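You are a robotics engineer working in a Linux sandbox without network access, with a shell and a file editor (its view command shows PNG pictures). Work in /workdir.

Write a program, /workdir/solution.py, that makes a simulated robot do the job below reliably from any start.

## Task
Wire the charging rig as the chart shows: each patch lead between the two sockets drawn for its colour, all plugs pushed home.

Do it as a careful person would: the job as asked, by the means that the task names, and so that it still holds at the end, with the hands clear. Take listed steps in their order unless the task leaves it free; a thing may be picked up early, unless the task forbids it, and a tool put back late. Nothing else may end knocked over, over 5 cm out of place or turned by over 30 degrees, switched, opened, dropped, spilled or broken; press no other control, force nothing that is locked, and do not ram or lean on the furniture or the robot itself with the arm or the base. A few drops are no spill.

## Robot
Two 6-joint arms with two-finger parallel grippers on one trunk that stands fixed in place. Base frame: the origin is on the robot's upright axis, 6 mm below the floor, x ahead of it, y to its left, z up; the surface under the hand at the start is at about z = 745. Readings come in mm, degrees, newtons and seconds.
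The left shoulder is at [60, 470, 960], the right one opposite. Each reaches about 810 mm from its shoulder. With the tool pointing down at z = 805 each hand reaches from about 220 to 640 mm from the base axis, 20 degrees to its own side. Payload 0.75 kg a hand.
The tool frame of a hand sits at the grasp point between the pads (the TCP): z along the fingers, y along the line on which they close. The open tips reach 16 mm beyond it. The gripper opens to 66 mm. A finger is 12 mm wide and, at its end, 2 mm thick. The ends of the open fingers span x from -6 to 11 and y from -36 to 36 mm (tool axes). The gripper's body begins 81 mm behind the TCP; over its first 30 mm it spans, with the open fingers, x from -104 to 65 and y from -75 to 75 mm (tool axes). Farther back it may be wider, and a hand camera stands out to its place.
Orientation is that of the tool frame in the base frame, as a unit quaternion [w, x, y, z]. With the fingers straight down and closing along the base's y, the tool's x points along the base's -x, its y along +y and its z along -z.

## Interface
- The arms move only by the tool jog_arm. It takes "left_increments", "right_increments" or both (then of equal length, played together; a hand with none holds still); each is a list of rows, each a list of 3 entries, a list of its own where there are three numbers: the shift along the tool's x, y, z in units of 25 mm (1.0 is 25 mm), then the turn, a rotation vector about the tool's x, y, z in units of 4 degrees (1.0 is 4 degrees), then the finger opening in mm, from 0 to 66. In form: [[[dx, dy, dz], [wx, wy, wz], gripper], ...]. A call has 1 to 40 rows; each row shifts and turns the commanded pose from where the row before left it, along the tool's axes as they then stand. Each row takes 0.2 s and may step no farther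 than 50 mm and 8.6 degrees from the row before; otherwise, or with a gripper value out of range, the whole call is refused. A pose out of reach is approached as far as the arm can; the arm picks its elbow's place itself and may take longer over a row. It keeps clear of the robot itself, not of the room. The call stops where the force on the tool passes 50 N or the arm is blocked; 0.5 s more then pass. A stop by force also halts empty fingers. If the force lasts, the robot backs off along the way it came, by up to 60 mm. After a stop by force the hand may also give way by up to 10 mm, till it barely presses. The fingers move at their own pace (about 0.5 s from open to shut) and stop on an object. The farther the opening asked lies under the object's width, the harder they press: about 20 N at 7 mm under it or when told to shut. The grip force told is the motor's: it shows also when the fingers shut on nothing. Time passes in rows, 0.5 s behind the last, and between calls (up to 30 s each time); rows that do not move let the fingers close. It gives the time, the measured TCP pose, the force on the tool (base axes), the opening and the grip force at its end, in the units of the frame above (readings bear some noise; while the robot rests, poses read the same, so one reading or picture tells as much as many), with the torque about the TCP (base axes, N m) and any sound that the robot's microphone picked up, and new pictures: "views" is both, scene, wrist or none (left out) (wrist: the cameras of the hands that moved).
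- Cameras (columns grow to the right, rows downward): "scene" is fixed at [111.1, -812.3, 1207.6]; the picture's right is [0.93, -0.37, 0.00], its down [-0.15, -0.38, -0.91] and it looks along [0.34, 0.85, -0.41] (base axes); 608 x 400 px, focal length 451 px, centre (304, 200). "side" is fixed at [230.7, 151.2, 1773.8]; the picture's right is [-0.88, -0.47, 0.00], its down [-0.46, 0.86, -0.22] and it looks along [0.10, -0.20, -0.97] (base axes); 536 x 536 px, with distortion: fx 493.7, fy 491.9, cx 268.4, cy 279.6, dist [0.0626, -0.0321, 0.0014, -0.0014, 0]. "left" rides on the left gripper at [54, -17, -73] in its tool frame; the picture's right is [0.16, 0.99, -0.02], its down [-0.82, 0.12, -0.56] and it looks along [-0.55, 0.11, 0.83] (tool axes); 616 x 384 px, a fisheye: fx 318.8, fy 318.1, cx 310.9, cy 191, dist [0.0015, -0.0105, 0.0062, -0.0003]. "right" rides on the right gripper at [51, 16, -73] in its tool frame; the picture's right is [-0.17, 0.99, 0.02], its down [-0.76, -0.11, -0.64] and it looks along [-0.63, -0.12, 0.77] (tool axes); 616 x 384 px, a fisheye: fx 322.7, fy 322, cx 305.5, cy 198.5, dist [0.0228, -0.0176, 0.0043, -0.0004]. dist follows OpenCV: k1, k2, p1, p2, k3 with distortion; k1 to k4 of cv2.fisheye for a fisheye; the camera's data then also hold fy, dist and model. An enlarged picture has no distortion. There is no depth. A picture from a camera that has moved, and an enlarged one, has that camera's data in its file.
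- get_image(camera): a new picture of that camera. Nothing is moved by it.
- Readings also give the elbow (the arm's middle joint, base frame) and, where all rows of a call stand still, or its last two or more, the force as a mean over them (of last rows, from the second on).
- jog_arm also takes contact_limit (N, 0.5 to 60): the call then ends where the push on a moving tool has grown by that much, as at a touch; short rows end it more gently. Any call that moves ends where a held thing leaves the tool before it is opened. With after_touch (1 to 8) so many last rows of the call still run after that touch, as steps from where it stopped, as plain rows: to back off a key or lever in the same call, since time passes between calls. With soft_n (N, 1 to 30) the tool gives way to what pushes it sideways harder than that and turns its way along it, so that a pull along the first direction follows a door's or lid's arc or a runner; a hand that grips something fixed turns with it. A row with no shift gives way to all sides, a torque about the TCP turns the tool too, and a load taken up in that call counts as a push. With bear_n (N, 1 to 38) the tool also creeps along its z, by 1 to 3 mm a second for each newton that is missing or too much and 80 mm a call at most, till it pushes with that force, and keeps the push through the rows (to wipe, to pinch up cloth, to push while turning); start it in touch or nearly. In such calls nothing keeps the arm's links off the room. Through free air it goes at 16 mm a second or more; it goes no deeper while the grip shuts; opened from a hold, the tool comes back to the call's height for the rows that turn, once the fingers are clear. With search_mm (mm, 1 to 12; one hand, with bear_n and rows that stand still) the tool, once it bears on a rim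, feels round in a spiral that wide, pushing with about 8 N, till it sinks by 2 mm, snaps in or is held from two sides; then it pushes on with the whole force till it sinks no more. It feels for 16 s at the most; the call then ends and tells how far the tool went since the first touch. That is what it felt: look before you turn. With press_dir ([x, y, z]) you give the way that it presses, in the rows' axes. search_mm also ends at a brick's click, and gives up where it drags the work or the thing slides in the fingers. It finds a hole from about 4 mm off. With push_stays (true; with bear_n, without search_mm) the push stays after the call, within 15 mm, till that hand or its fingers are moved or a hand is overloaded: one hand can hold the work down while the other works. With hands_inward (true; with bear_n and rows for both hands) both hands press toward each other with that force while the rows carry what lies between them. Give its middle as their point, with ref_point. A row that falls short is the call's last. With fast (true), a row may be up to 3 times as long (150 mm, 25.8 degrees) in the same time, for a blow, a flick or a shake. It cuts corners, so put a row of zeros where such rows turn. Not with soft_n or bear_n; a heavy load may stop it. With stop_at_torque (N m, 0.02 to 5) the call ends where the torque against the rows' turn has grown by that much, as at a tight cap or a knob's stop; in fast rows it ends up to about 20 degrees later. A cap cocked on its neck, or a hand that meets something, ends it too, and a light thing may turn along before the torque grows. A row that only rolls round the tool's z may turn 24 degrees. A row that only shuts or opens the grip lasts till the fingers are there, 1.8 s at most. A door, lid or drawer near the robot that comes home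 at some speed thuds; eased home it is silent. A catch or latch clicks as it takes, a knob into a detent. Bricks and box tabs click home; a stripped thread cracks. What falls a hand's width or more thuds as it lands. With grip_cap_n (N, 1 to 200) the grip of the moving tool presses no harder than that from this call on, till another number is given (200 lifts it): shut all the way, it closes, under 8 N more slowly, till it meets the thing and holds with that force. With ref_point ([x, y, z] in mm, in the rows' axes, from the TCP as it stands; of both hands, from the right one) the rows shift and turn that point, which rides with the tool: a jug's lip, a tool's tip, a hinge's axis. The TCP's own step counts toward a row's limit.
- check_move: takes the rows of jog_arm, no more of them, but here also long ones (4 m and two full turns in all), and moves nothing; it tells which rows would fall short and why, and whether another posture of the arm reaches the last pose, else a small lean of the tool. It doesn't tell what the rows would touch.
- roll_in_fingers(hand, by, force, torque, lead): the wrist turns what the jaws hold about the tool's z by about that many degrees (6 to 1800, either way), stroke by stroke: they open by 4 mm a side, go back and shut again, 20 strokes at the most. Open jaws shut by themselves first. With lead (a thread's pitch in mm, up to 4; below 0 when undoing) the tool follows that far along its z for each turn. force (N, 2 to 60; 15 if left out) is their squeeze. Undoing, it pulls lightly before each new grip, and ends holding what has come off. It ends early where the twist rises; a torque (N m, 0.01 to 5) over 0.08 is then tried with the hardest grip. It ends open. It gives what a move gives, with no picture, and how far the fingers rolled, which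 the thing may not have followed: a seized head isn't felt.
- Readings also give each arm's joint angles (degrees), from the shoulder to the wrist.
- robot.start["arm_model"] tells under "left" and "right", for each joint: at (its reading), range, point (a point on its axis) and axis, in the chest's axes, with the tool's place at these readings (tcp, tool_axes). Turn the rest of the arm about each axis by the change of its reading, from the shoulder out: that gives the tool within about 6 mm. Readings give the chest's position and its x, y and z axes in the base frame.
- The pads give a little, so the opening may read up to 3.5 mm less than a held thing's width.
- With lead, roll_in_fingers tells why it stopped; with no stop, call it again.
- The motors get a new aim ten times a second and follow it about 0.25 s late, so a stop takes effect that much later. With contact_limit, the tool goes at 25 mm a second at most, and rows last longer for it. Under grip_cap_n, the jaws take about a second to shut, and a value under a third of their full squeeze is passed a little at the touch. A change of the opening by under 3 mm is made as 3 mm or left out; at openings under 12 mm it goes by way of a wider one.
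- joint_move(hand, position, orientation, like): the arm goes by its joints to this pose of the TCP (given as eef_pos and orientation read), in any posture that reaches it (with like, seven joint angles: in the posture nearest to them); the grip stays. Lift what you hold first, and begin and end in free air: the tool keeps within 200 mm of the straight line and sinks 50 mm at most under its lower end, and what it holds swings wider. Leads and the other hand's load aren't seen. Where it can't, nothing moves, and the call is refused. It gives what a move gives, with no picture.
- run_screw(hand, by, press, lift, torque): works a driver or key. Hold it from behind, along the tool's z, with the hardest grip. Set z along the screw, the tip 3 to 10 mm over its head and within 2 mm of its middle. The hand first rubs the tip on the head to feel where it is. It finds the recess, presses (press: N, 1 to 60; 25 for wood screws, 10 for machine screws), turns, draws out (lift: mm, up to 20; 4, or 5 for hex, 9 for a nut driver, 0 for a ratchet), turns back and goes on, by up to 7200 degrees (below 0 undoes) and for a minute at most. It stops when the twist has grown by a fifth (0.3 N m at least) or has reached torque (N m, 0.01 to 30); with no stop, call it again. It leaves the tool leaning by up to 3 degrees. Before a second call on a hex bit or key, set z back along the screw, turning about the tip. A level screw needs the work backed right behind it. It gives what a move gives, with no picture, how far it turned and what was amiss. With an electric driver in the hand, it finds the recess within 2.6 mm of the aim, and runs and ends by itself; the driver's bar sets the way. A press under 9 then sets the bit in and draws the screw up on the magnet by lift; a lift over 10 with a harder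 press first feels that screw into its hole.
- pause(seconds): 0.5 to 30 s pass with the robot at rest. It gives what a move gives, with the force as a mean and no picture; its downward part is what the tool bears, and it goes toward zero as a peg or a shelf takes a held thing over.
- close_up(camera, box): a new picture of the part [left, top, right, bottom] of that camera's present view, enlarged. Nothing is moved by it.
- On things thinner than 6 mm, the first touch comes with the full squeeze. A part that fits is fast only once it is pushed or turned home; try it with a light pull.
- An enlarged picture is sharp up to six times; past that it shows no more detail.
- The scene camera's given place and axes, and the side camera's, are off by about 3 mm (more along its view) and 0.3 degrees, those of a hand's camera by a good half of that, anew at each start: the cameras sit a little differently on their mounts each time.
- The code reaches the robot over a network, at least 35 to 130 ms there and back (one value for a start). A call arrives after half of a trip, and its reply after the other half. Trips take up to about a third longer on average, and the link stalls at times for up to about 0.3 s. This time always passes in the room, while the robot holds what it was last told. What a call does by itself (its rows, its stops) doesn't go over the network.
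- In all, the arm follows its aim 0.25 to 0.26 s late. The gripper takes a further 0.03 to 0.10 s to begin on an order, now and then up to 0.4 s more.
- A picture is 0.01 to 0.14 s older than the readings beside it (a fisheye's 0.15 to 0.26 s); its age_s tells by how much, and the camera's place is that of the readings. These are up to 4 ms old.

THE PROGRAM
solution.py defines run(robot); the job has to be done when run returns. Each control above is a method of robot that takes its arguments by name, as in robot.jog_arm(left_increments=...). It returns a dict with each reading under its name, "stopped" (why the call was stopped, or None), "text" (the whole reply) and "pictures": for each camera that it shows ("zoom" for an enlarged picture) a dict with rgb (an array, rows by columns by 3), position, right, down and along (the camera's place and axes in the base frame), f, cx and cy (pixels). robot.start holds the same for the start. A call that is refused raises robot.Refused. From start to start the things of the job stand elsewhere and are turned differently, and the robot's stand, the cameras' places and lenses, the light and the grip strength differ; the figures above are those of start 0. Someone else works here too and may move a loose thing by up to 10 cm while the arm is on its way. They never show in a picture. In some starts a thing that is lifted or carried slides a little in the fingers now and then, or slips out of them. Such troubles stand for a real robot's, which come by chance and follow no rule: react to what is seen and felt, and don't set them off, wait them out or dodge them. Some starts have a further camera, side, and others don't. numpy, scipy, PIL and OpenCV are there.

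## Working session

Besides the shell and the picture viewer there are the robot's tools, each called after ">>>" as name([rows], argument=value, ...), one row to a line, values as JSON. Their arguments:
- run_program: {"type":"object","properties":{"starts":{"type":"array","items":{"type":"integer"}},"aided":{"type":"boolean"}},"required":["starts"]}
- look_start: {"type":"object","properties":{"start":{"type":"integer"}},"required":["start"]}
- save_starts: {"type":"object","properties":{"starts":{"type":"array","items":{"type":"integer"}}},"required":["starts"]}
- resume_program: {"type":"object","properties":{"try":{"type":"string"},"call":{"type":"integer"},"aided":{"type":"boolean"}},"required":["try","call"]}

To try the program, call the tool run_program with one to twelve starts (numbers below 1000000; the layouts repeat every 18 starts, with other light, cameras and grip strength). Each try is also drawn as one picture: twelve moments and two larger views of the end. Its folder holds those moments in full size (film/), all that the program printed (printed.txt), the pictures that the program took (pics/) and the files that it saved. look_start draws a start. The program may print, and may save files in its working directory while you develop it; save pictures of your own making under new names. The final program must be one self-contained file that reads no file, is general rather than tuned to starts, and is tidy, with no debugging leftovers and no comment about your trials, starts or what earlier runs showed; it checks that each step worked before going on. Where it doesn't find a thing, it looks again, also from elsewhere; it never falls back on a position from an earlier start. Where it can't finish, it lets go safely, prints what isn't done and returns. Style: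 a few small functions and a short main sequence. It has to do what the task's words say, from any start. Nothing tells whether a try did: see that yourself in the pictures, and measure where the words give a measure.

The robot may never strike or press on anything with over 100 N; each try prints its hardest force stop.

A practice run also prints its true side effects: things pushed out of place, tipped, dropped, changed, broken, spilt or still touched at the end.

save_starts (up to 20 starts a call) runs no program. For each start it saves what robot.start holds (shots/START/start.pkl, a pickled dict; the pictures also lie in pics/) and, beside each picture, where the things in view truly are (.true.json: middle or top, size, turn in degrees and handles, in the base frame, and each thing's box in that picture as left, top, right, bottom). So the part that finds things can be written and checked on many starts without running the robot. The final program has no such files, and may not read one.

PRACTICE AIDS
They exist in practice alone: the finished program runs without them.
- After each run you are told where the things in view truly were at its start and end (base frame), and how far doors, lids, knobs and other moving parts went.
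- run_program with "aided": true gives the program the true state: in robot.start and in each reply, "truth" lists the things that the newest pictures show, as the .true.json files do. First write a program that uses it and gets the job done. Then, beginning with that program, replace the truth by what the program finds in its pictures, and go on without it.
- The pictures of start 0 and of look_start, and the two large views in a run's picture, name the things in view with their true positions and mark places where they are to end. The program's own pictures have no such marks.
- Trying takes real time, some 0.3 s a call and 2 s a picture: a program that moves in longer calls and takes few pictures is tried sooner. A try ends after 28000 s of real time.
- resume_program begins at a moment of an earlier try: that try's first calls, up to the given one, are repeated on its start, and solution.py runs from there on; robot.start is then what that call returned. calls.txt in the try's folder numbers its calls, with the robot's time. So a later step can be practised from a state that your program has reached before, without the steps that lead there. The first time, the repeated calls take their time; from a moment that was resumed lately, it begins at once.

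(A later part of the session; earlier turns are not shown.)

>>> run_program(starts=[27,28,29,30,31,32,33,34,35,180,181,187])

```text
start 27: the program ran to its end; ended at 1514 s after 861 calls; force stops 3, the hardest at 54 N; side effects: none; picture: runs/025_start27/film.png
truly, at the start (base frame, mm): red patch lead middle [297.0, 370.0, 751.0]; red patch plug middle [397.0, 349.0, 754.0], turned -117.0 degrees; red patch plug middle [373.0, 302.0, 754.0], turned -117.0 degrees; yellow patch lead middle [349.0, 454.0, 751.0]; yellow patch plug middle [451.0, 483.0, 754.0], turned -88.0 degrees; yellow patch plug middle [453.0, 431.0, 754.0], turned -88.0 degrees; purple patch lead middle [332.0, -14.0, 751.0]; purple patch plug middle [401.0, 53.0, 754.0], turned -67.0 degrees; purple patch plug middle [438.0, 8.0, 754.0], turned -63.0 degrees; black patch lead middle [296.0, 121.0, 751.0]; black patch plug middle [389.0, 172.0, 754.0], turned -76.0 degrees; black patch plug middle [402.0, 121.0, 754.0], turned -76.0 degrees; blue patch lead middle [323.0, -134.0, 751.0]; blue patch plug middle [422.0, -157.0, 754.0], turned -118.0 degrees; blue patch plug middle [397.0, -203.0, 754.0], turned -118.0 degrees; green patch lead middle [311.0, -50.0, 752.0]
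truly, at the end (base frame, mm): red patch lead middle [380.0, 338.0, 778.0]; red patch plug middle [472.0, 412.0, 792.0], turned -93.0 degrees; red patch plug middle [467.0, 299.0, 792.0], turned -93.0 degrees; yellow patch lead middle [371.0, 277.0, 771.0]; yellow patch plug middle [471.0, 370.0, 792.0], turned -93.0 degrees; yellow patch plug middle [461.0, 169.0, 792.0], turned -93.0 degrees; purple patch lead middle [363.0, 65.0, 771.0]; purple patch plug middle [459.0, 121.0, 792.0], turned -93.0 degrees; purple patch plug middle [454.0, 9.0, 792.0], turned -93.0 degrees; black patch lead middle [365.0, 153.0, 769.0]; black patch plug middle [465.0, 243.0, 792.0], turned -92.0 degrees; black patch plug middle [456.0, 53.0, 792.0], turned -93.0 degrees; blue patch lead middle [355.0, -87.0, 773.0]; blue patch plug middle [452.0, -35.0, 792.0], turned -92.0 degrees; blue patch plug middle [447.0, -147.0, 792.0], turned -93.0 degrees; green patch lead middle [353.0, -131.0, 775.0]

start 28: the program ran to its end; ended at 1047 s after 564 calls; force stops 0; side effects: none; picture: runs/025_start28/film.png
truly, at the start (base frame, mm): red patch lead middle [388.0, 206.0, 747.0]; red patch plug middle [487.0, 224.0, 750.0], turned -94.0 degrees; red patch plug middle [483.0, 172.0, 750.0], turned -94.0 degrees; yellow patch lead middle [356.0, 345.0, 747.0]; yellow patch plug middle [452.0, 305.0, 750.0], turned -127.0 degrees; yellow patch plug middle [421.0, 263.0, 750.0], turned -127.0 degrees; purple patch lead middle [392.0, -51.0, 747.0]; purple patch plug middle [492.0, -50.0, 750.0], turned -105.0 degrees; purple patch plug middle [479.0, -101.0, 750.0], turned -105.0 degrees; black patch lead middle [426.0, 87.0, 747.0]; black patch plug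 middle [531.0, 92.0, 750.0], turned -102.0 degrees; black patch plug middle [520.0, 41.0, 750.0], turned -102.0 degrees; blue patch lead middle [289.0, -263.0, 747.0]; blue patch plug middle [390.0, -261.0, 750.0], turned -104.0 degrees; blue patch plug middle [377.0, -312.0, 750.0], turned -104.0 degrees; green patch lead middle [373.0, -198.0, 747.0]
truly, at the end (base frame, mm): red patch lead middle [477.0, 237.0, 768.0]; red patch plug middle [576.0, 282.0, 786.0], turned -97.0 degrees; red patch plug middle [563.0, 170.0, 786.0], turned -97.0 degrees; yellow patch lead middle [468.0, 152.0, 764.0]; yellow patch plug middle [572.0, 243.0, 786.0], turned -97.0 degrees; yellow patch plug middle [547.0, 41.0, 786.0], turned -97.0 degrees; purple patch lead middle [443.0, -50.0, 767.0]; purple patch plug middle [542.0, -4.0, 786.0], turned -97.0 degrees; purple patch plug middle [528.0, -118.0, 786.0], turned -97.0 degrees; black patch lead middle [451.0, 34.0, 766.0]; black patch plug middle [556.0, 117.0, 786.0], turned -97.0 degrees; black patch plug middle [533.0, -76.0, 786.0], turned -98.0 degrees; blue patch lead middle [424.0, -205.0, 767.0]; blue patch plug middle [523.0, -159.0, 786.0], turned -97.0 degrees; blue patch plug middle [509.0, -273.0, 786.0], turned -97.0 degrees; green patch lead middle [419.0, -247.0, 768.0]

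start 29: the program ran to its end; ended at 1193 s after 655 calls; force stops 0; side effects: bank nut1 tipped; picture: runs/025_start29/film.png
truly, at the start (base frame, mm): red patch lead middle [351.0, 244.0, 747.0]; red patch plug middle [431.0, 305.0, 750.0], turned -68.0 degrees; red patch plug middle [451.0, 257.0, 750.0], turned -68.0 degrees; yellow patch lead middle [354.0, 520.0, 747.0]; yellow patch plug middle [458.0, 506.0, 750.0], turned -112.0 degrees; yellow patch plug middle [439.0, 458.0, 750.0], turned -112.0 degrees; purple patch lead middle [371.0, 86.0, 747.0]; purple patch plug middle [471.0, 117.0, 750.0], turned -106.0 degrees; purple patch plug middle [457.0, 67.0, 750.0], turned -106.0 degrees; black patch lead middle [255.0, 183.0, 747.0]; black patch plug middle [358.0, 159.0, 750.0], turned -116.0 degrees; black patch plug middle [334.0, 113.0, 750.0], turned -118.0 degrees; blue patch lead middle [309.0, -172.0, 747.0]; blue patch plug middle [396.0, -122.0, 750.0], turned -75.0 degrees; blue patch plug middle [409.0, -172.0, 750.0], turned -75.0 degrees; green patch lead middle [313.0, -79.0, 747.0]
truly, at the end (base frame, mm): red patch lead middle [385.0, 363.0, 766.0]; red patch plug middle [472.0, 431.0, 787.0], turned -85.0 degrees; red patch plug middle [482.0, 318.0, 787.0], turned -85.0 degrees; yellow patch lead middle [390.0, 289.0, 767.0]; yellow patch plug middle [476.0, 391.0, 787.0], turned -85.0 degrees; yellow patch plug middle [493.0, 189.0, 787.0], turned -85.0 degrees; purple patch lead middle [416.0, 60.0, 768.0]; purple patch plug middle [497.0, 143.0, 787.0], turned -86.0 degrees; purple patch plug middle [507.0, 30.0, 787.0], turned -85.0 degrees; black patch lead middle [400.0, 162.0, 766.0];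 black patch plug middle [487.0, 265.0, 787.0], turned -85.0 degrees; black patch plug middle [503.0, 71.0, 787.0], turned -85.0 degrees; blue patch lead middle [423.0, -78.0, 767.0]; blue patch plug middle [511.0, -12.0, 787.0], turned -85.0 degrees; blue patch plug middle [521.0, -126.0, 787.0], turned -85.0 degrees; green patch lead middle [427.0, -115.0, 768.0]

start 30: the program ran to its end; ended at 1603 s after 900 calls; force stops 0; side effects: none; picture: runs/025_start30/film.png
truly, at the start (base frame, mm): red patch lead middle [361.0, 145.0, 750.0]; red patch plug middle [425.0, 222.0, 753.0], turned -54.0 degrees; red patch plug middle [455.0, 180.0, 753.0], turned -54.0 degrees; yellow patch lead middle [374.0, 299.0, 750.0]; yellow patch plug middle [472.0, 335.0, 753.0], turned -84.0 degrees; yellow patch plug middle [478.0, 283.0, 753.0], turned -84.0 degrees; purple patch lead middle [351.0, -42.0, 751.0]; purple patch plug middle [448.0, -13.0, 753.0], turned -91.0 degrees; purple patch plug middle [446.0, -61.0, 753.0], turned -83.0 degrees; black patch lead middle [332.0, -22.0, 751.0]; black patch plug middle [386.0, 71.0, 753.0], turned -47.0 degrees; black patch plug middle [419.0, 32.0, 754.0], turned -45.0 degrees; blue patch lead middle [429.0, -293.0, 750.0]; blue patch plug middle [520.0, -252.0, 753.0], turned -81.0 degrees; blue patch plug middle [528.0, -303.0, 753.0], turned -81.0 degrees; green patch lead middle [433.0, -104.0, 750.0]
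truly, at the end (base frame, mm): red patch lead middle [422.0, 251.0, 769.0]; red patch plug middle [508.0, 317.0, 789.0], turned -84.0 degrees; red patch plug middle [520.0, 204.0, 789.0], turned -84.0 degrees; yellow patch lead middle [430.0, 170.0, 769.0]; yellow patch plug middle [512.0, 278.0, 789.0], turned -84.0 degrees; yellow patch plug middle [533.0, 75.0, 789.0], turned -85.0 degrees; purple patch lead middle [452.0, -42.0, 772.0]; purple patch plug middle [538.0, 30.0, 789.0], turned -84.0 degrees; purple patch plug middle [549.0, -84.0, 789.0], turned -84.0 degrees; black patch lead middle [442.0, 45.0, 766.0]; black patch plug middle [525.0, 152.0, 789.0], turned -84.0 degrees; black patch plug middle [545.0, -43.0, 789.0], turned -85.0 degrees; blue patch lead middle [519.0, -230.0, 781.0]; blue patch plug middle [553.0, -125.0, 789.0], turned -84.0 degrees; blue patch plug middle [565.0, -239.0, 789.0], turned -85.0 degrees; green patch lead middle [472.0, -238.0, 774.0]

start 31: the program did not end by itself; ended at 135 s after 97 calls; force stops 0; side effects: none; picture: runs/025_start31/film.png
truly, at the start (base frame, mm): red patch lead middle [333.0, 237.0, 746.0]; red patch plug middle [426.0, 276.0, 749.0], turned -82.0 degrees; red patch plug middle [433.0, 225.0, 749.0], turned -82.0 degrees; yellow patch lead middle [402.0, 482.0, 746.0]; yellow patch plug middle [500.0, 445.0, 749.0], turned -125.0 degrees; yellow patch plug middle [470.0, 402.0, 749.0], turned -125.0 degrees; purple patch lead middle [343.0, 52.0, 746.0]; purple patch plug middle [444.0, 63.0, 749.0], turned -99.0 degrees; purple patch plug middle [435.0, 12.0, 749.0], turned -99.0 degrees; black patch lead middle [260.0, 91.0, 746.0]; black patch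 plug middle [356.0, 118.0, 749.0], turned -89.0 degrees; black patch plug middle [367.0, 69.0, 749.0], turned -90.0 degrees; blue patch lead middle [324.0, -221.0, 746.0]; blue patch plug middle [415.0, -178.0, 749.0], turned -79.0 degrees; blue patch plug middle [425.0, -229.0, 749.0], turned -79.0 degrees; green patch lead middle [340.0, -39.0, 746.0]
truly, at the end (base frame, mm): red patch lead middle [333.0, 237.0, 746.0]; red patch plug middle [426.0, 276.0, 749.0], turned -82.0 degrees; red patch plug middle [433.0, 225.0, 749.0], turned -82.0 degrees; yellow patch lead middle [402.0, 482.0, 746.0]; yellow patch plug middle [500.0, 445.0, 749.0], turned -125.0 degrees; yellow patch plug middle [470.0, 402.0, 749.0], turned -125.0 degrees; purple patch lead middle [343.0, 52.0, 746.0]; purple patch plug middle [444.0, 63.0, 749.0], turned -99.0 degrees; purple patch plug middle [435.0, 12.0, 749.0], turned -99.0 degrees; black patch lead middle [260.0, 91.0, 746.0]; black patch plug middle [356.0, 118.0, 749.0], turned -89.0 degrees; black patch plug middle [367.0, 69.0, 749.0], turned -90.0 degrees; blue patch lead middle [324.0, -221.0, 746.0]; blue patch plug middle [415.0, -178.0, 749.0], turned -79.0 degrees; blue patch plug middle [425.0, -229.0, 749.0], turned -79.0 degrees; green patch lead middle [340.0, -39.0, 746.0]

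start 32: the program ran to its end; ended at 1539 s after 822 calls; force stops 1, the hardest at 50 N; side effects: none; picture: runs/025_start32/film.png
truly, at the start (base frame, mm): red patch lead middle [320.0, 261.0, 741.0]; red patch plug middle [422.0, 274.0, 744.0], turned -96.0 degrees; red patch plug middle [414.0, 226.0, 744.0], turned -96.0 degrees; yellow patch lead middle [339.0, 424.0, 741.0]; yellow patch plug middle [438.0, 384.0, 744.0], turned -126.0 degrees; yellow patch plug middle [407.0, 342.0, 744.0], turned -126.0 degrees; purple patch lead middle [359.0, -37.0, 741.0]; purple patch plug middle [447.0, 16.0, 744.0], turned -73.0 degrees; purple patch plug middle [461.0, -33.0, 744.0], turned -73.0 degrees; black patch lead middle [289.0, 175.0, 742.0]; black patch plug middle [390.0, 136.0, 744.0], turned -125.0 degrees; black patch plug middle [358.0, 95.0, 744.0], turned -127.0 degrees; blue patch lead middle [321.0, -236.0, 741.0]; blue patch plug middle [423.0, -232.0, 744.0], turned -102.0 degrees; blue patch plug middle [412.0, -283.0, 744.0], turned -102.0 degrees; green patch lead middle [287.0, -107.0, 741.0]
truly, at the end (base frame, mm): red patch lead middle [401.0, 312.0, 763.0]; red patch plug middle [496.0, 374.0, 783.0], turned -91.0 degrees; red patch plug middle [493.0, 262.0, 783.0], turned -92.0 degrees; yellow patch lead middle [407.0, 260.0, 770.0]; yellow patch plug middle [495.0, 331.0, 783.0], turned -92.0 degrees; yellow patch plug middle [489.0, 132.0, 783.0], turned -92.0 degrees; purple patch lead middle [391.0, 30.0, 763.0]; purple patch plug middle [488.0, 82.0, 783.0], turned -92.0 degrees; purple patch plug middle [484.0, -28.0, 783.0], turned -92.0 degrees; black patch lead middle [458.0, 163.0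, 780.0]; black patch plug middle [491.0, 204.0, 783.0], turned -92.0 degrees; black patch plug middle [486.0, 17.0, 783.0], turned -92.0 degrees; blue patch lead middle [386.0, -126.0, 766.0]; blue patch plug middle [483.0, -74.0, 784.0], turned -92.0 degrees; blue patch plug middle [480.0, -184.0, 783.0], turned -92.0 degrees; green patch lead middle [433.0, -127.0, 774.0]

start 33: the program ran to its end; ended at 1099 s after 600 calls; force stops 0; side effects: none; picture: runs/025_start33/film.png
truly, at the start (base frame, mm): red patch lead middle [423.0, 160.0, 739.0]; red patch plug middle [521.0, 188.0, 743.0], turned -89.0 degrees; red patch plug middle [522.0, 136.0, 743.0], turned -89.0 degrees; yellow patch lead middle [404.0, 361.0, 739.0]; yellow patch plug middle [507.0, 334.0, 743.0], turned -119.0 degrees; yellow patch plug middle [482.0, 288.0, 743.0], turned -119.0 degrees; purple patch lead middle [399.0, -19.0, 739.0]; purple patch plug middle [497.0, 7.0, 743.0], turned -90.0 degrees; purple patch plug middle [498.0, -45.0, 743.0], turned -90.0 degrees; black patch lead middle [324.0, 90.0, 739.0]; black patch plug middle [430.0, 91.0, 743.0], turned -104.0 degrees; black patch plug middle [418.0, 40.0, 743.0], turned -104.0 degrees; blue patch lead middle [348.0, -251.0, 739.0]; blue patch plug middle [448.0, -267.0, 743.0], turned -114.0 degrees; blue patch plug middle [429.0, -314.0, 743.0], turned -114.0 degrees; green patch lead middle [355.0, -199.0, 741.0]
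truly, at the end (base frame, mm): red patch lead middle [461.0, 262.0, 759.0]; red patch plug middle [557.0, 313.0, 781.0], turned -93.0 degrees; red patch plug middle [552.0, 200.0, 781.0], turned -93.0 degrees; yellow patch lead middle [457.0, 174.0, 758.0]; yellow patch plug middle [555.0, 271.0, 781.0], turned -93.0 degrees; yellow patch plug middle [546.0, 70.0, 781.0], turned -93.0 degrees; purple patch lead middle [447.0, -29.0, 762.0]; purple patch plug middle [544.0, 22.0, 781.0], turned -92.0 degrees; purple patch plug middle [539.0, -89.0, 781.0], turned -93.0 degrees; black patch lead middle [449.0, 53.0, 760.0]; black patch plug middle [550.0, 144.0, 781.0], turned -92.0 degrees; black patch plug middle [541.0, -45.0, 781.0], turned -93.0 degrees; blue patch lead middle [439.0, -185.0, 764.0]; blue patch plug middle [537.0, -134.0, 781.0], turned -93.0 degrees; blue patch plug middle [532.0, -245.0, 781.0], turned -93.0 degrees; green patch lead middle [438.0, -231.0, 763.0]

start 34: the program ran to its end; ended at 1571 s after 876 calls; force stops 0; side effects: none; picture: runs/025_start34/film.png
truly, at the start (base frame, mm): red patch lead middle [293.0, 187.0, 744.0]; red patch plug middle [362.0, 260.0, 747.0], turned -58.0 degrees; red patch plug middle [389.0, 216.0, 747.0], turned -58.0 degrees; yellow patch lead middle [351.0, 370.0, 744.0]; yellow patch plug middle [435.0, 433.0, 747.0], turned -68.0 degrees; yellow patch plug middle [455.0, 384.0, 747.0], turned -68.0 degrees; purple patch lead middle [370.0, 2.0, 744.0]; purple patch plug middle [470.0, 8.0, 747.0], turned -102.0 degrees; purple patch plug middle [460.0, -43.0, 747.0], turned -102.0 degrees; black patch lead middle [368.0, 154.0, 744.0]; black patch plug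 middle [472.0, 188.0, 747.0], turned -117.0 degrees; black patch plug middle [448.0, 142.0, 747.0], turned -117.0 degrees; blue patch lead middle [263.0, -164.0, 743.0]; blue patch plug middle [361.0, -142.0, 747.0], turned -92.0 degrees; blue patch plug middle [359.0, -194.0, 748.0], turned -92.0 degrees; green patch lead middle [373.0, -196.0, 744.0]
truly, at the end (base frame, mm): red patch lead middle [400.0, 302.0, 759.0]; red patch plug middle [485.0, 361.0, 783.0], turned -86.0 degrees; red patch plug middle [492.0, 248.0, 783.0], turned -87.0 degrees; yellow patch lead middle [399.0, 226.0, 768.0]; yellow patch plug middle [488.0, 321.0, 783.0], turned -86.0 degrees; yellow patch plug middle [500.0, 118.0, 783.0], turned -87.0 degrees; purple patch lead middle [414.0, 10.0, 765.0]; purple patch plug middle [503.0, 73.0, 783.0], turned -86.0 degrees; purple patch plug middle [510.0, -41.0, 783.0], turned -87.0 degrees; black patch lead middle [410.0, 74.0, 764.0]; black patch plug middle [508.0, 0.0, 783.0], turned -87.0 degrees; blue patch lead middle [467.0, -184.0, 793.0]; blue patch plug middle [513.0, -83.0, 783.0], turned -86.0 degrees; blue patch plug middle [520.0, -197.0, 783.0], turned -86.0 degrees; green patch lead middle [427.0, -189.0, 767.0]; green patch plug middle [515.0, -124.0, 783.0], turned -86.0 degrees

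start 35: the program ran to its end; ended at 1708 s after 970 calls; force stops 8, the hardest at 79 N; side effects: rig blue lead is still touched; picture: runs/025_start35/film.png
truly, at the start (base frame, mm): red patch lead middle [362.0, 126.0, 744.0]; red patch plug middle [446.0, 185.0, 746.0], turned -70.0 degrees; red patch plug middle [464.0, 136.0, 746.0], turned -70.0 degrees; yellow patch lead middle [302.0, 231.0, 743.0]; yellow patch plug middle [391.0, 290.0, 746.0], turned -71.0 degrees; yellow patch plug middle [408.0, 241.0, 746.0], turned -71.0 degrees; purple patch lead middle [409.0, -149.0, 744.0]; purple patch plug middle [490.0, -87.0, 746.0], turned -66.0 degrees; purple patch plug middle [509.0, -134.0, 746.0], turned -67.0 degrees; black patch lead middle [336.0, 52.0, 744.0]; black patch plug middle [442.0, 33.0, 746.0], turned -114.0 degrees; black patch plug middle [421.0, -14.0, 746.0], turned -114.0 degrees; blue patch lead middle [425.0, -292.0, 743.0]; blue patch plug middle [525.0, -269.0, 746.0], turned -92.0 degrees; blue patch plug middle [524.0, -321.0, 746.0], turned -92.0 degrees; green patch lead middle [419.0, -215.0, 744.0]
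truly, at the end (base frame, mm): red patch lead middle [437.0, 180.0, 767.0]; red patch plug middle [508.0, 276.0, 785.0], turned -82.0 degrees; red patch plug middle [521.0, 165.0, 785.0], turned -83.0 degrees; yellow patch lead middle [477.0, 177.0, 806.0]; yellow patch plug middle [512.0, 234.0, 785.0], turned -84.0 degrees; yellow patch plug middle [536.0, 36.0, 785.0], turned -84.0 degrees; purple patch lead middle [461.0, -95.0, 763.0]; purple patch plug middle [541.0, -13.0, 785.0], turned -83.0 degrees; purple patch plug middle [554.0, -124.0, 785.0], turned -83.0 degrees; black patch lead middle [444.0, 26.0, 767.0]; black patch plug middle [527.0, 108.0, 785.0], turned -84.0 degrees; black patch plug middle [549.0, -79.0, 785.0], turned -84.0 degrees; blue patch lead middle [484.0, -261.0, 820.0]; blue patch plug middle [559.0, -169.0, 785.0], turned -82.0 degrees; blue patch plug middle [569.0, -279.0, 786.0], turned -82.0 degrees; green patch lead middle [539.0, -241.0, 786.0]
The wiring is not done: a move was cut short

start 180: the program ran to its end; ended at 1224 s after 650 calls; force stops 0; side effects: none; picture: runs/025_start180/film.png
truly, at the start (base frame, mm): red patch lead middle [380.0, 96.0, 749.0]; red patch plug middle [471.0, 149.0, 752.0], turned -73.0 degrees; red patch plug middle [481.0, 95.0, 752.0], turned -74.0 degrees; yellow patch lead middle [392.0, 309.0, 748.0]; yellow patch plug middle [497.0, 294.0, 752.0], turned -112.0 degrees; yellow patch plug middle [478.0, 246.0, 752.0], turned -112.0 degrees; purple patch lead middle [338.0, -138.0, 748.0]; purple patch plug middle [439.0, -121.0, 752.0], turned -95.0 degrees; purple patch plug middle [434.0, -173.0, 752.0], turned -95.0 degrees; black patch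 lead middle [360.0, 9.0, 749.0]; black patch plug middle [458.0, -29.0, 752.0], turned -125.0 degrees; black patch plug middle [430.0, -74.0, 752.0], turned -127.0 degrees; blue patch lead middle [280.0, -362.0, 749.0]; blue patch plug middle [378.0, -331.0, 752.0], turned -87.0 degrees; blue patch plug middle [379.0, -383.0, 752.0], turned -89.0 degrees; green patch lead middle [296.0, -291.0, 748.0]
truly, at the end (base frame, mm): red patch lead middle [428.0, 148.0, 771.0]; red patch plug middle [517.0, 231.0, 790.0], turned -94.0 degrees; red patch plug middle [509.0, 118.0, 790.0], turned -94.0 degrees; yellow patch lead middle [413.0, 88.0, 765.0]; yellow patch plug middle [514.0, 189.0, 790.0], turned -94.0 degrees; yellow patch plug middle [499.0, -11.0, 790.0], turned -94.0 degrees; purple patch lead middle [398.0, -112.0, 768.0]; purple patch plug middle [496.0, -59.0, 790.0], turned -94.0 degrees; purple patch plug middle [488.0, -171.0, 790.0], turned -94.0 degrees; black patch lead middle [410.0, -3.0, 768.0]; black patch plug middle [505.0, 62.0, 790.0], turned -94.0 degrees; black patch plug middle [491.0, -126.0, 790.0], turned -95.0 degrees; blue patch lead middle [386.0, -264.0, 771.0]; blue patch plug middle [484.0, -215.0, 790.0], turned -94.0 degrees; blue patch plug middle [477.0, -326.0, 790.0], turned -94.0 degrees; green patch lead middle [383.0, -310.0, 773.0]

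start 181: the program ran to its end; ended at 1661 s after 918 calls; force stops 0; side effects: none; picture: runs/025_start181/film.png
truly, at the start (base frame, mm): red patch lead middle [348.0, 339.0, 745.0]; red patch plug middle [445.0, 314.0, 748.0], turned -121.0 degrees; red patch plug middle [419.0, 268.0, 748.0], turned -119.0 degrees; yellow patch lead middle [437.0, 454.0, 745.0]; yellow patch plug middle [533.0, 501.0, 748.0], turned -82.0 degrees; yellow patch plug middle [540.0, 449.0, 748.0], turned -82.0 degrees; purple patch lead middle [362.0, 62.0, 745.0]; purple patch plug middle [458.0, 93.0, 748.0], turned -87.0 degrees; purple patch plug middle [461.0, 41.0, 748.0], turned -87.0 degrees; black patch lead middle [387.0, 278.0, 746.0]; black patch plug middle [489.0, 252.0, 748.0], turned -120.0 degrees; black patch plug middle [463.0, 206.0, 748.0], turned -120.0 degrees; blue patch lead middle [355.0, -144.0, 745.0]; blue patch plug middle [444.0, -191.0, 748.0], turned -133.0 degrees; blue patch plug middle [408.0, -229.0, 748.0], turned -133.0 degrees; green patch lead middle [335.0, -54.0, 745.0]
truly, at the end (base frame, mm): red patch lead middle [439.0, 329.0, 761.0]; red patch plug middle [522.0, 409.0, 784.0], turned -94.0 degrees; red patch plug middle [515.0, 296.0, 784.0], turned -94.0 degrees; yellow patch lead middle [420.0, 270.0, 761.0]; yellow patch plug middle [519.0, 370.0, 784.0], turned -94.0 degrees; yellow patch plug middle [506.0, 167.0, 784.0], turned -94.0 degrees; purple patch lead middle [407.0, 70.0, 764.0]; purple patch plug middle [503.0, 122.0, 784.0], turned -94.0 degrees; purple patch plug middle [495.0, 8.0, 784.0], turned -94.0 degrees; black patch lead middle [431.0, 182.0, 765.0]; black patch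 plug middle [510.0, 244.0, 784.0], turned -94.0 degrees; black patch plug middle [498.0, 49.0, 784.0], turned -95.0 degrees; blue patch lead middle [396.0, -85.0, 765.0]; blue patch plug middle [492.0, -34.0, 784.0], turned -94.0 degrees; blue patch plug middle [484.0, -148.0, 784.0], turned -94.0 degrees; green patch lead middle [393.0, -126.0, 766.0]

start 187: the program ran to its end; ended at 1099 s after 586 calls; force stops 0; side effects: none; picture: runs/025_start187/film.png
truly, at the start (base frame, mm): red patch lead middle [366.0, 309.0, 744.0]; red patch plug middle [456.0, 354.0, 747.0], turned -78.0 degrees; red patch plug middle [466.0, 303.0, 747.0], turned -78.0 degrees; yellow patch lead middle [263.0, 371.0, 742.0]; yellow patch plug middle [328.0, 452.0, 747.0], turned -54.0 degrees; yellow patch plug middle [359.0, 410.0, 747.0], turned -54.0 degrees; purple patch lead middle [356.0, 42.0, 744.0]; purple patch plug middle [420.0, 118.0, 747.0], turned -55.0 degrees; purple patch plug middle [450.0, 75.0, 747.0], turned -55.0 degrees; black patch lead middle [272.0, 197.0, 742.0]; black patch plug middle [374.0, 176.0, 747.0], turned -116.0 degrees; black patch plug middle [351.0, 129.0, 747.0], turned -116.0 degrees; blue patch lead middle [399.0, -170.0, 744.0]; blue patch plug middle [483.0, -116.0, 747.0], turned -72.0 degrees; blue patch plug middle [499.0, -165.0, 747.0], turned -72.0 degrees; green patch lead middle [408.0, -81.0, 744.0]
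truly, at the end (base frame, mm): red patch lead middle [423.0, 386.0, 763.0]; red patch plug middle [513.0, 446.0, 782.0], turned -88.0 degrees; red patch plug middle [517.0, 332.0, 782.0], turned -88.0 degrees; yellow patch lead middle [425.0, 300.0, 762.0]; yellow patch plug middle [515.0, 406.0, 782.0], turned -88.0 degrees; yellow patch plug middle [522.0, 203.0, 782.0], turned -88.0 degrees; purple patch lead middle [434.0, 97.0, 763.0]; purple patch plug middle [524.0, 158.0, 782.0], turned -88.0 degrees; purple patch plug middle [528.0, 43.0, 782.0], turned -88.0 degrees; black patch lead middle [428.0, 181.0, 764.0]; black patch plug middle [519.0, 280.0, 782.0], turned -88.0 degrees; black patch plug middle [527.0, 84.0, 782.0], turned -88.0 degrees; blue patch lead middle [439.0, -59.0, 764.0]; blue patch plug middle [530.0, 2.0, 782.0], turned -88.0 degrees; blue patch plug middle [534.0, -113.0, 782.0], turned -88.0 degrees; green patch lead middle [441.0, -101.0, 765.0]
```

```bash
cd /workdir; ls runs/025_start31; cat runs/025_start31/printed.txt; tail -3 runs/025_start31/calls.txt | cut -c1-300; sed -i 's/^for d in sorted(glob.glob(.*/for d in [d for d in sorted(glob.glob("\/workdir\/runs\/%s*"%sys.argv[1])) if glob.glob(d+"\/dbg.txt")]:/' rep.py; python rep.py 025 | tr -s ' ' | cut -c1-260
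```

```text
calls.txt
film
film.png
pics
printed.txt
solution.py
95 129.6 s jog_arm
96 129.7 s get_image
97 135.1 s jog_arm
== 025_start180 
[243] black>3 l RELAY (-42,44,-59) t45 m42/43/35 up3,out0
[349] black>6 r (-68,-12,-44) t26 m39/40/40 probes1 up39,out63 F22 home -0.2/43
[425] blue>10 r (-94,-315,-59) t26 m35/38/44 probes1 up39,out54 F22 home -0.7/48
[541] m30 | [554] NOTE tug yellow left [-117.2 232.3 10. 0. -0. -147.8] | [559] NOTE pinch 2.70 [-1.4 -1.1 -0. 0.2 -0.2 0.4]
[563] m37 | [576] NOTE tug yellow left [ -93.2 231.3 10. -0. -0. -147.2] | [581] NOTE pinch 2.90 [ 0.9 -1.6 -2.8 0.3 -0.1 0.1]
[622] m home -1.5/44 -1.0/46 -0.8/45 -1.0/46 -1.5/61 -0.5/51 -0.4/44 -0.7/44 -0.9/43 -0.5/47 -0.3/44 -0.8/48
== 025_start181 
[249] red>2 l (-94,146,-53) t22 m40/40/27 probes1 up23,out71 F-20 NOSNAP home -3.2/39 -3.3/40 1.7/7 1.3/8
[322] m45 | [335] NOTE tug black left [-78.7 97.8 10.2 -14.1 5.9 133.8] | [340] NOTE pinch 2.20 [-0.2 -6. 0.1 0.4 -0. -0.3]
[419] m43 | [432] NOTE tug yellow left [ -54.6 325.5 13.2 21. -13.1 -138.1] | [437] NOTE pinch 2.50 [-2.4 -1.4 0.5 0. -0.5 -0.1]
[441] m30 | [454] NOTE tug yellow left [ -79.9 298.9 10.3 -0. -0. -167.7] | [459] NOTE pinch 2.20 [-1. -1.6 0.3 -0. -0.1 -0. ]
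[501] yellow>1 l RELAY (-16,175,3) t35 m40/41 up51,out0 | [523] TROUBLE something is in the fingers' way
[523] green>11 r (-56,-186,6) t26 m38/37 up3,out0 | [548] TROUBLE something is in the fingers' way
[662] m31 | [675] NOTE tug green right [ -62.8 -168.3 12.3 3.1 -11.7 29.8] | [680] NOTE pinch 2.20 [ 2. -3.2 1.1 0.3 0.6 0. ]
[720] yellow>1 l RELAY (-15,177,14) t35 m43/39 up47,out65 | [735] TROUBLE the hand cannot get at the plug
[735] m | [748] NOTE tug yellow left [-108.6 166.8 12.3 -0.7 -12. -6.4] | [753] NOTE pinch 2.90 [ 1.1 1.8 1. -0.3 0.1 -0.5]
[794] m home -1.1/39 -0.7/43 1.4/8 0.9/9 -1.1/42 -0.5/44 -0.5/40 -0.3/46 -0.8/46 -0.1/48 -0.1/45 -0.7/46 -0.6/45
[822] red>2 l (-32,163,-4) t18 m38/38 up19,out0 | [847] TROUBLE something is in the fingers' way
[847] red>2 l (-19,157,-12) t26 m41/38/39 probes1 up3,out51 F22 home -0.9/43
[890] m home -1.2/38 -1.0/44 -1.1/43 -1.5/44 -0.7/45 -0.7/40 -0.4/46 -0.7/44 -0.8/48 0.0/45 -0.7/45 -0.5/44
== 025_start187 
[558] m home -0.3/48 -0.3/40 -0.7/48 -0.3/47 -0.6/47 -0.5/44 -0.4/49 -0.5/52 -1.0/51 -0.8/56 -0.6/45 -0.5/44
== 025_start27 
[101] red>2 l RELAY (-95,185,-24) t5 m40/40/45 up3,out0
[426] m48 | [439] NOTE tug yellow left [ -87.5 312.7 10. -0. -0. -153.1] | [444] NOTE pinch 2.40 [-1.6 -4. -2.3 0.1 -0.7 -0.5]
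[448] yellow>4 l RELAY (-46,293,0) t5 m40/37 up15,out0 | [470] TROUBLE something is in the fingers' way
[470] yellow>4 l RELAY (-47,294,0) t5 m41/38 up19,out0 | [495] TROUBLE something is in the fingers' way
[495] black>6 l (-54,9,-28) t18 m43/35 up7,out0 | [523] TROUBLE something is in the fingers' way
[570] black>6 l (-53,8,-32) t18 m36/31/39 probes1 up27,out42 F18 home -0.1/41
[606] m | [616] NOTE tug yellow left [-101.8 297.9 13. -14.9 -1.8 14. ] | [621] NOTE pinch 2.40 [ 1.7 0.1 -0.2 -0.3 0.1 0. ]
[625] yellow>4 l RELAY (-78,261,-14) t5 m42/41 up27,out0 | [650] TROUBLE the fingers did not close on the plug alone
[650] yellow>4 l RELAY (-59,258,-12) t5 m40/41 up51,out0 | [676] TROUBLE the fingers did not close on the plug alone
[723] m39 | [736] NOTE tug yellow left [ -91.3 281.4 10. -0. -0. -148.7] | [741] NOTE pinch 4.40 [-2.1 5.6 -4.3 -1.2 0.2 0.1]
[745] m39 | [758] NOTE tug yellow left [ -72.1 279.5 13. 8.5 -16.4 -124.2] | [763] NOTE pinch 2.40 [-0.4 -1.9 -0.2 0.4 -0.2 -0.2]
[767] m | [777] NOTE tug yellow left [-118.4 205.7 10. -0. -0. -152.3] | [782] NOTE pinch 2.60 [-1.5 -3.4 -2.1 0.2 -0.2 0.1]
[786] m | [787] STOP stopped in row 8 (left hand): the force on the tool passed its limit at 54 N (the readings are from | [787] TROUBLE a move was cut short
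[787] m | [788] STOP stopped in row 6 (left hand): the force on the tool passed its limit at 50 N (the readings are from | [788] TROUBLE a move was cut short
[788] m | [789] STOP stopped in row 6 (left hand): the force on the tool passed its limit at 50 N (the readings are from | [789] TROUBLE a move was cut short
[833] m home -0.3/38 0.5/47 -0.8/48 -0.0/46 -0.2/48 -0.5/44 0.2/41 -0.6/53 -0.9/43 -0.8/45 -0.9/44 -0.6/46
== 025_start28 
[497] yellow>1 l (-125,303,80) t26 m39/31/50 probes1 up31,out49 F22 home -0.4/50
[536] m home -0.6/49 -0.5/50 -0.6/49 -0.1/45 -0.6/52 -0.5/48 -0.0/54 0.0/46 -0.1/48 0.1/44 -0.1/49 0.2/47
== 025_start29 
[135] m40 | [148] NOTE tug red left [-79.8 169.1 12.2 -3.8 -11.6 -36.4] | [153] NOTE pinch 1.70 [ 2.3 3.3 -1.9 -0.1 0.2 -0. ]
[232] m40 | [245] NOTE tug red left [-76.8 166.2 12.2 -3.4 -11.7 -32.2] | [250] NOTE pinch 2.20 [ 1.7 4.3 -1.8 -0.1 0.3 -0.3]
[565] m28 | [578] NOTE tug blue right [ -73.9 -321.2 13.2 -8.9 -15.9 121. ] | [583] NOTE pinch 1.40 [-1.4 2.6 2.2 -0.6 -0.3 0. ]
[627] m home -0.4/36 -0.2/55 -0.2/44 -0.2/42 -0.4/52 -1.0/44 -0.6/40 -0.4/51 -0.8/52 -0.6/52 -1.0/42 -0.5/40
== 025_start30 
[284] green>11 r (-23,-137,-4) t26 m34/36/24/19 probes1 up3,out12 | [316] TROUBLE the plug does not sit right in the fingers
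[359] black>6 l (-28,-10,-11) t40 m44/46 up23,out0 | [381] TROUBLE the fingers did not close on the plug alone
[381] m36 | [397] NOTE tug black left [-59.2 2. 15.2 -15.6 -11. -5. ] | [402] NOTE pinch 2.20 [ 0.3 0.5 -0.1 -0.3 0.1 0.3]
[406] m21 | [419] TROUBLE there is no green plug where one was spotted
[419] black>6 l (-44,21,4) t40 m42/42 up23,out0 | [441] TROUBLE something is in the fingers' way
[441] black>6 l (-38,21,4) t40 m43/41/24/21 probes2 up23,out0 | [481] STOP stopped in row 3 (left hand): the held thing left the tool; the commanded pose is now the measured | [481] TROUBLE a move was cut short
[481] m | [494] NOTE tug purple left [-102. -2.2 13.4 -14.7 -3.9 29.4] | [499] NOTE pinch 2.20 [ 3. 1.8 0.3 -0.2 -0.3 0.2]
[651] yellow>1 l RELAY (-38,296,53) t45 m43/36/28 up3,out24
[720] m | [729] TROUBLE no loose plug is in sight
[729] green>11 r RELAY (-87,-277,147) t-5 m35/22 up3,out0 | [744] TROUBLE the plug does not show clearly
[744] m17 | [757] TROUBLE there is no green plug where one was spotted
[757] m19 | [770] TROUBLE there is no green plug where one was spotted
[770] green>11 r (-62,-293,-31) t26 m35/27 up27,out0 | [795] TROUBLE the fingers did not close on the plug alone
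[795] green>11 r RELAY (-70,-284,144) t-20 m33/21 up23,out65 | [813] TROUBLE the plug does not show clearly
[813] m | [826] NOTE tug green right [-116.7 -256.2 10.4 0. 0. 159.3] | [831] NOTE pinch 1.90 [-0.3 0.4 -1.4 -0.1 -0.1 0. ]
[872] m home -0.4/47 -0.6/46 -0.8/47 -0.2/47 -1.1/54 -1.4/48 -0.3/51 -1.0/47 -0.7/52 -0.7/43 -0.8/44 -0.6/46
== 025_start32 
[323] blue>8 r (-55,-305,-10) t26 m30/31/28 probes1 up3,out0 F-14 NOSNAP home -2.5/44 -2.7/42 3.4/11 2.9/10
[434] blue>8 r (-58,-150,34) t22 m44/35 up31,out0 | [459] TROUBLE the fingers did not close on the plug alone
[459] blue>8 r (-57,-148,34) t22 m40/34 up27,out0 | [487] TROUBLE the fingers did not close on the plug alone
[603] red>2 l (-72,148,-37) t18 m35/28 up55,out82 | [628] STOP stopped in row 2 (left hand): the force on the tool passed its limit at 50 N (the readings are from | [630] TROUBLE the fingers did not close on the plug alone
[630] red>2 l (-43,111,-42) t26 m40/38/31/30/28/28 probes4 up15,out63 F37 NOSNAP home -15.5/16 1.3/10
[738] m | [748] NOTE tug blue right [-113.7 -187.4 11.8 2.4 -11.8 23.3] | [753] NOTE pinch 2.00 [ 1.3 1.9 -1.7 0.2 0.4 -0.4]
[794] m home -1.1/45 -1.1/47 -0.7/46 -0.8/47 -1.2/48 -1.2/42 -0.9/48 -0.8/54 -0.4/47 -0.6/48 -0.2/47 -0.2/49
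== 025_start33 
[202] yellow>1 l RELAY (-58,309,64) t35 m41/38/53 up3,out0
[572] m home -0.4/46 -0.6/48 0.6/47 -0.4/47 -0.7/54 -0.7/44 -0.4/53 -0.1/48 -0.4/47 -0.5/46 -0.7/51 -0.9/50
== 025_start34 
[208] m39 | [221] NOTE tug black left [-65.7 147.5 12.3 -2.2 -11.9 -21.1] | [226] NOTE pinch 2.20 [-0.8 -1.9 -1. 0.2 0.2 -0.1]
[230] black>3 l (-82,130,-30) t18 m42/38/37 up3,out0 | [254] TROUBLE the plug cannot be put in as it is held
[445] green>11 r (-42,-254,-8) t26 m42/41/27/27/25 probes3 up3,out0 F-14 NOSNAP home -2.4/37 -2.7/39 1.1/11 2.4/14
[571] red>0 l (-131,214,28) t18 m44/41/26 up15,out0 | [595] TROUBLE the plug cannot be put in as it is held
[637] m23 | [650] TROUBLE there is no red plug where one was spotted
[650] m47 | [663] NOTE tug yellow left [ -99.8 248.7 10.3 -0. -0. -165. ] | [668] NOTE pinch 1.80 [-2.1 0.8 -1.5 -0.1 -0.1 0.1]
[709] m21 | [722] TROUBLE there is no yellow plug where one was spotted
[722] m21 | [735] TROUBLE there is no yellow plug where one was spotted
[735] m | [745] NOTE tug yellow left [ -53. 282.8 13.1 20.6 -15.4 -147.1] | [750] NOTE pinch 0.00 [-3.9 -0.1 0.4 0.5 -0.2 0.1] | [750] TROUBLE the fingers did not find the cord
[750] yellow>1 l RELAY (-64,337,74) t45 m42/28 up47,out74 | [778] TROUBLE the fingers did not close on the plug alone
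[778] yellow>1 l RELAY (-64,356,72) t45 m55/41/44 up23,out71
[848] m home -0.4/43 -1.0/50 -0.4/46 -0.7/43 -1.2/46 -1.2/45 -0.7/41 -0.5/51 -0.8/42 -0.4/45 -0.5/42 -0.2/42
== 025_start35 The wiring is not done: a move was cut short
[281] black>6 l RELAY (-122,16,-45) t15 m48/43/48 up3,out0
[309] black>6 r (-141,10,134) t18 m43/20 up35,out65 | [324] TROUBLE the plug does not show clearly
[324] black>6 r (-122,-10,-46) t18 m43/37/37 probes1 up19,out31 F18 home -0.3/47
[400] red>0 l (-42,256,26) t26 m41/40/31/30 probes1 up23,out0 | [432] TROUBLE the plug cannot be put in as it is held
[432] red>0 l (-54,298,34) t26 m32/33/34 probes1 up3,out33 F25 home 2.2/23
[514] m27 | [527] NOTE tug green right [ -49.6 -139.4 11.8 -1.7 -11.9 -16. ] | [532] NOTE pinch 2.10 [1.1 0.8 0.1 0.2 0.2 0. ]
[572] m20 | [585] TROUBLE there is no green plug where one was spotted
[585] m21 | [598] TROUBLE there is no green plug where one was spotted
[598] blue>10 r RELAY (-71,-278,140) t-20 m28/24 up11,out0 | [620] TROUBLE something is in the fingers' way
[620] blue>10 r (-53,-297,-36) t26 m36/36/32 probes1 up19,out0 F-20 NOSNAP home -2.3/43 -2.5/43 2.9/13 1.5/18
[735] m20 | [748] TROUBLE there is no green plug where one was spotted
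[748] m17 | [761] TROUBLE there is no green plug where one was spotted
[761] m | [771] NOTE tug green right [ -70.3 -191.8 12.8 -8. -16.9 128.2] | [776] NOTE pinch 0.70 [-0.9 3.9 1.9 -0.5 -0.1 0.1] | [776] TROUBLE the fingers did not find the cord
[776] m19 | [792] TROUBLE there is no green plug where one was spotted
[792] m17 | [805] TROUBLE there is no green plug where one was spotted
[805] m | [815] NOTE tug green right [ -60.3 -199.9 12.7 -21.1 -12.1 133.6] | [820] NOTE pinch 0.50 [-0.3 1.5 2.1 -0.2 0. 0.3] | [820] TROUBLE the fingers did not find the cord
[820] m18 | [836] TROUBLE there is no green plug where one was spotted
[836] m17 | [849] TROUBLE there is no green plug where one was spotted
[849] m | [859] NOTE tug green right [ -76.1 -177.1 11.8 -5.2 -11.2 -49.2] | [864] NOTE pinch 0.70 [1.1 0.2 0. 0.1 0.3 0. ] | [864] TROUBLE the fingers did not find the cord
[864] m20 | [880] TROUBLE there is no green plug where one was spotted
[880] m21 | [893] TROUBLE there is no green plug where one was spotted
[893] m | [903] NOTE tug green right [ -87.7 -157.8 9.8 0. 0. 123.4] | [908] NOTE pinch 1.60 [-0. 0.1 -0.2 -0.1 -0.1 -0. ]
[912] green>9 r (-102,-105,80) t26 m26/17 up15,out51 | [927] TROUBLE the plug does not show clearly
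[927] green>9 r (-100,-149,-83) t26 m25/16 up31,out61 | [942] TROUBLE the plug does not show clearly
[942] m | [952] NOTE tug green right [-111.1 -210.1 9.8 0. 0. -38.6] | [957] NOTE pinch 1.80 [ 1.7 -0.2 -0. 0.1 0.4 0.4]
[961] m | [962] STOP stopped in row 3 (right hand): the force on the tool passed its limit at 60 N (the readings are fro | [962] TROUBLE a move was cut short
[962] m | [963] STOP stopped in row 3 (right hand): the force on the tool passed its limit at 70 N (the readings are fro | [963] TROUBLE a move was cut short
[963] m | [964] STOP stopped in row 3 (right hand): the force on the tool passed its limit at 71 N (the readings are fro | [964] TROUBLE a move was cut short
[964] m | [965] STOP stopped in row 3 (right hand): the force on the tool passed its limit at 68 N (the readings are fro | [965] TROUBLE a move was cut short
[965] m | [966] STOP stopped in row 3 (right hand): the force on the tool passed its limit at 74 N (the readings are fro | [966] TROUBLE a move was cut short
[966] m | [967] STOP stopped in row 3 (right hand): the force on the tool passed its limit at 69 N (the readings are fro | [967] TROUBLE a move was cut short | [968] STOP stopped in row 3 (right hand): the force on the tool passed its limit at 73 N (the readin
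```

```bash
cd /workdir; cat /sys/fs/cgroup/memory.events /sys/fs/cgroup/memory.max /sys/fs/cgroup/memory.peak 2>&1 | head -12; dmesg 2>&1 | tail -5; free -m; ls runs/025_start31/pics | wc -l; ls runs/025_start35/film
```

```text
cat: /sys/fs/cgroup/memory.events: No such file or directory
cat: /sys/fs/cgroup/memory.max: No such file or directory
cat: /sys/fs/cgroup/memory.peak: No such file or directory
bash: line 247: dmesg: command not found
               total        used        free      shared  buff/cache   available
Mem:            3983         316        3715          13         152        3667
Swap:              0           0           0
114
00_0s.png
01_50s.png
02_97s.png
03_178s.png
04_253s.png
05_408s.png
06_566s.png
07_865s.png
08_1013s.png
09_1188s.png
10_1468s.png
11_1708s.png
```

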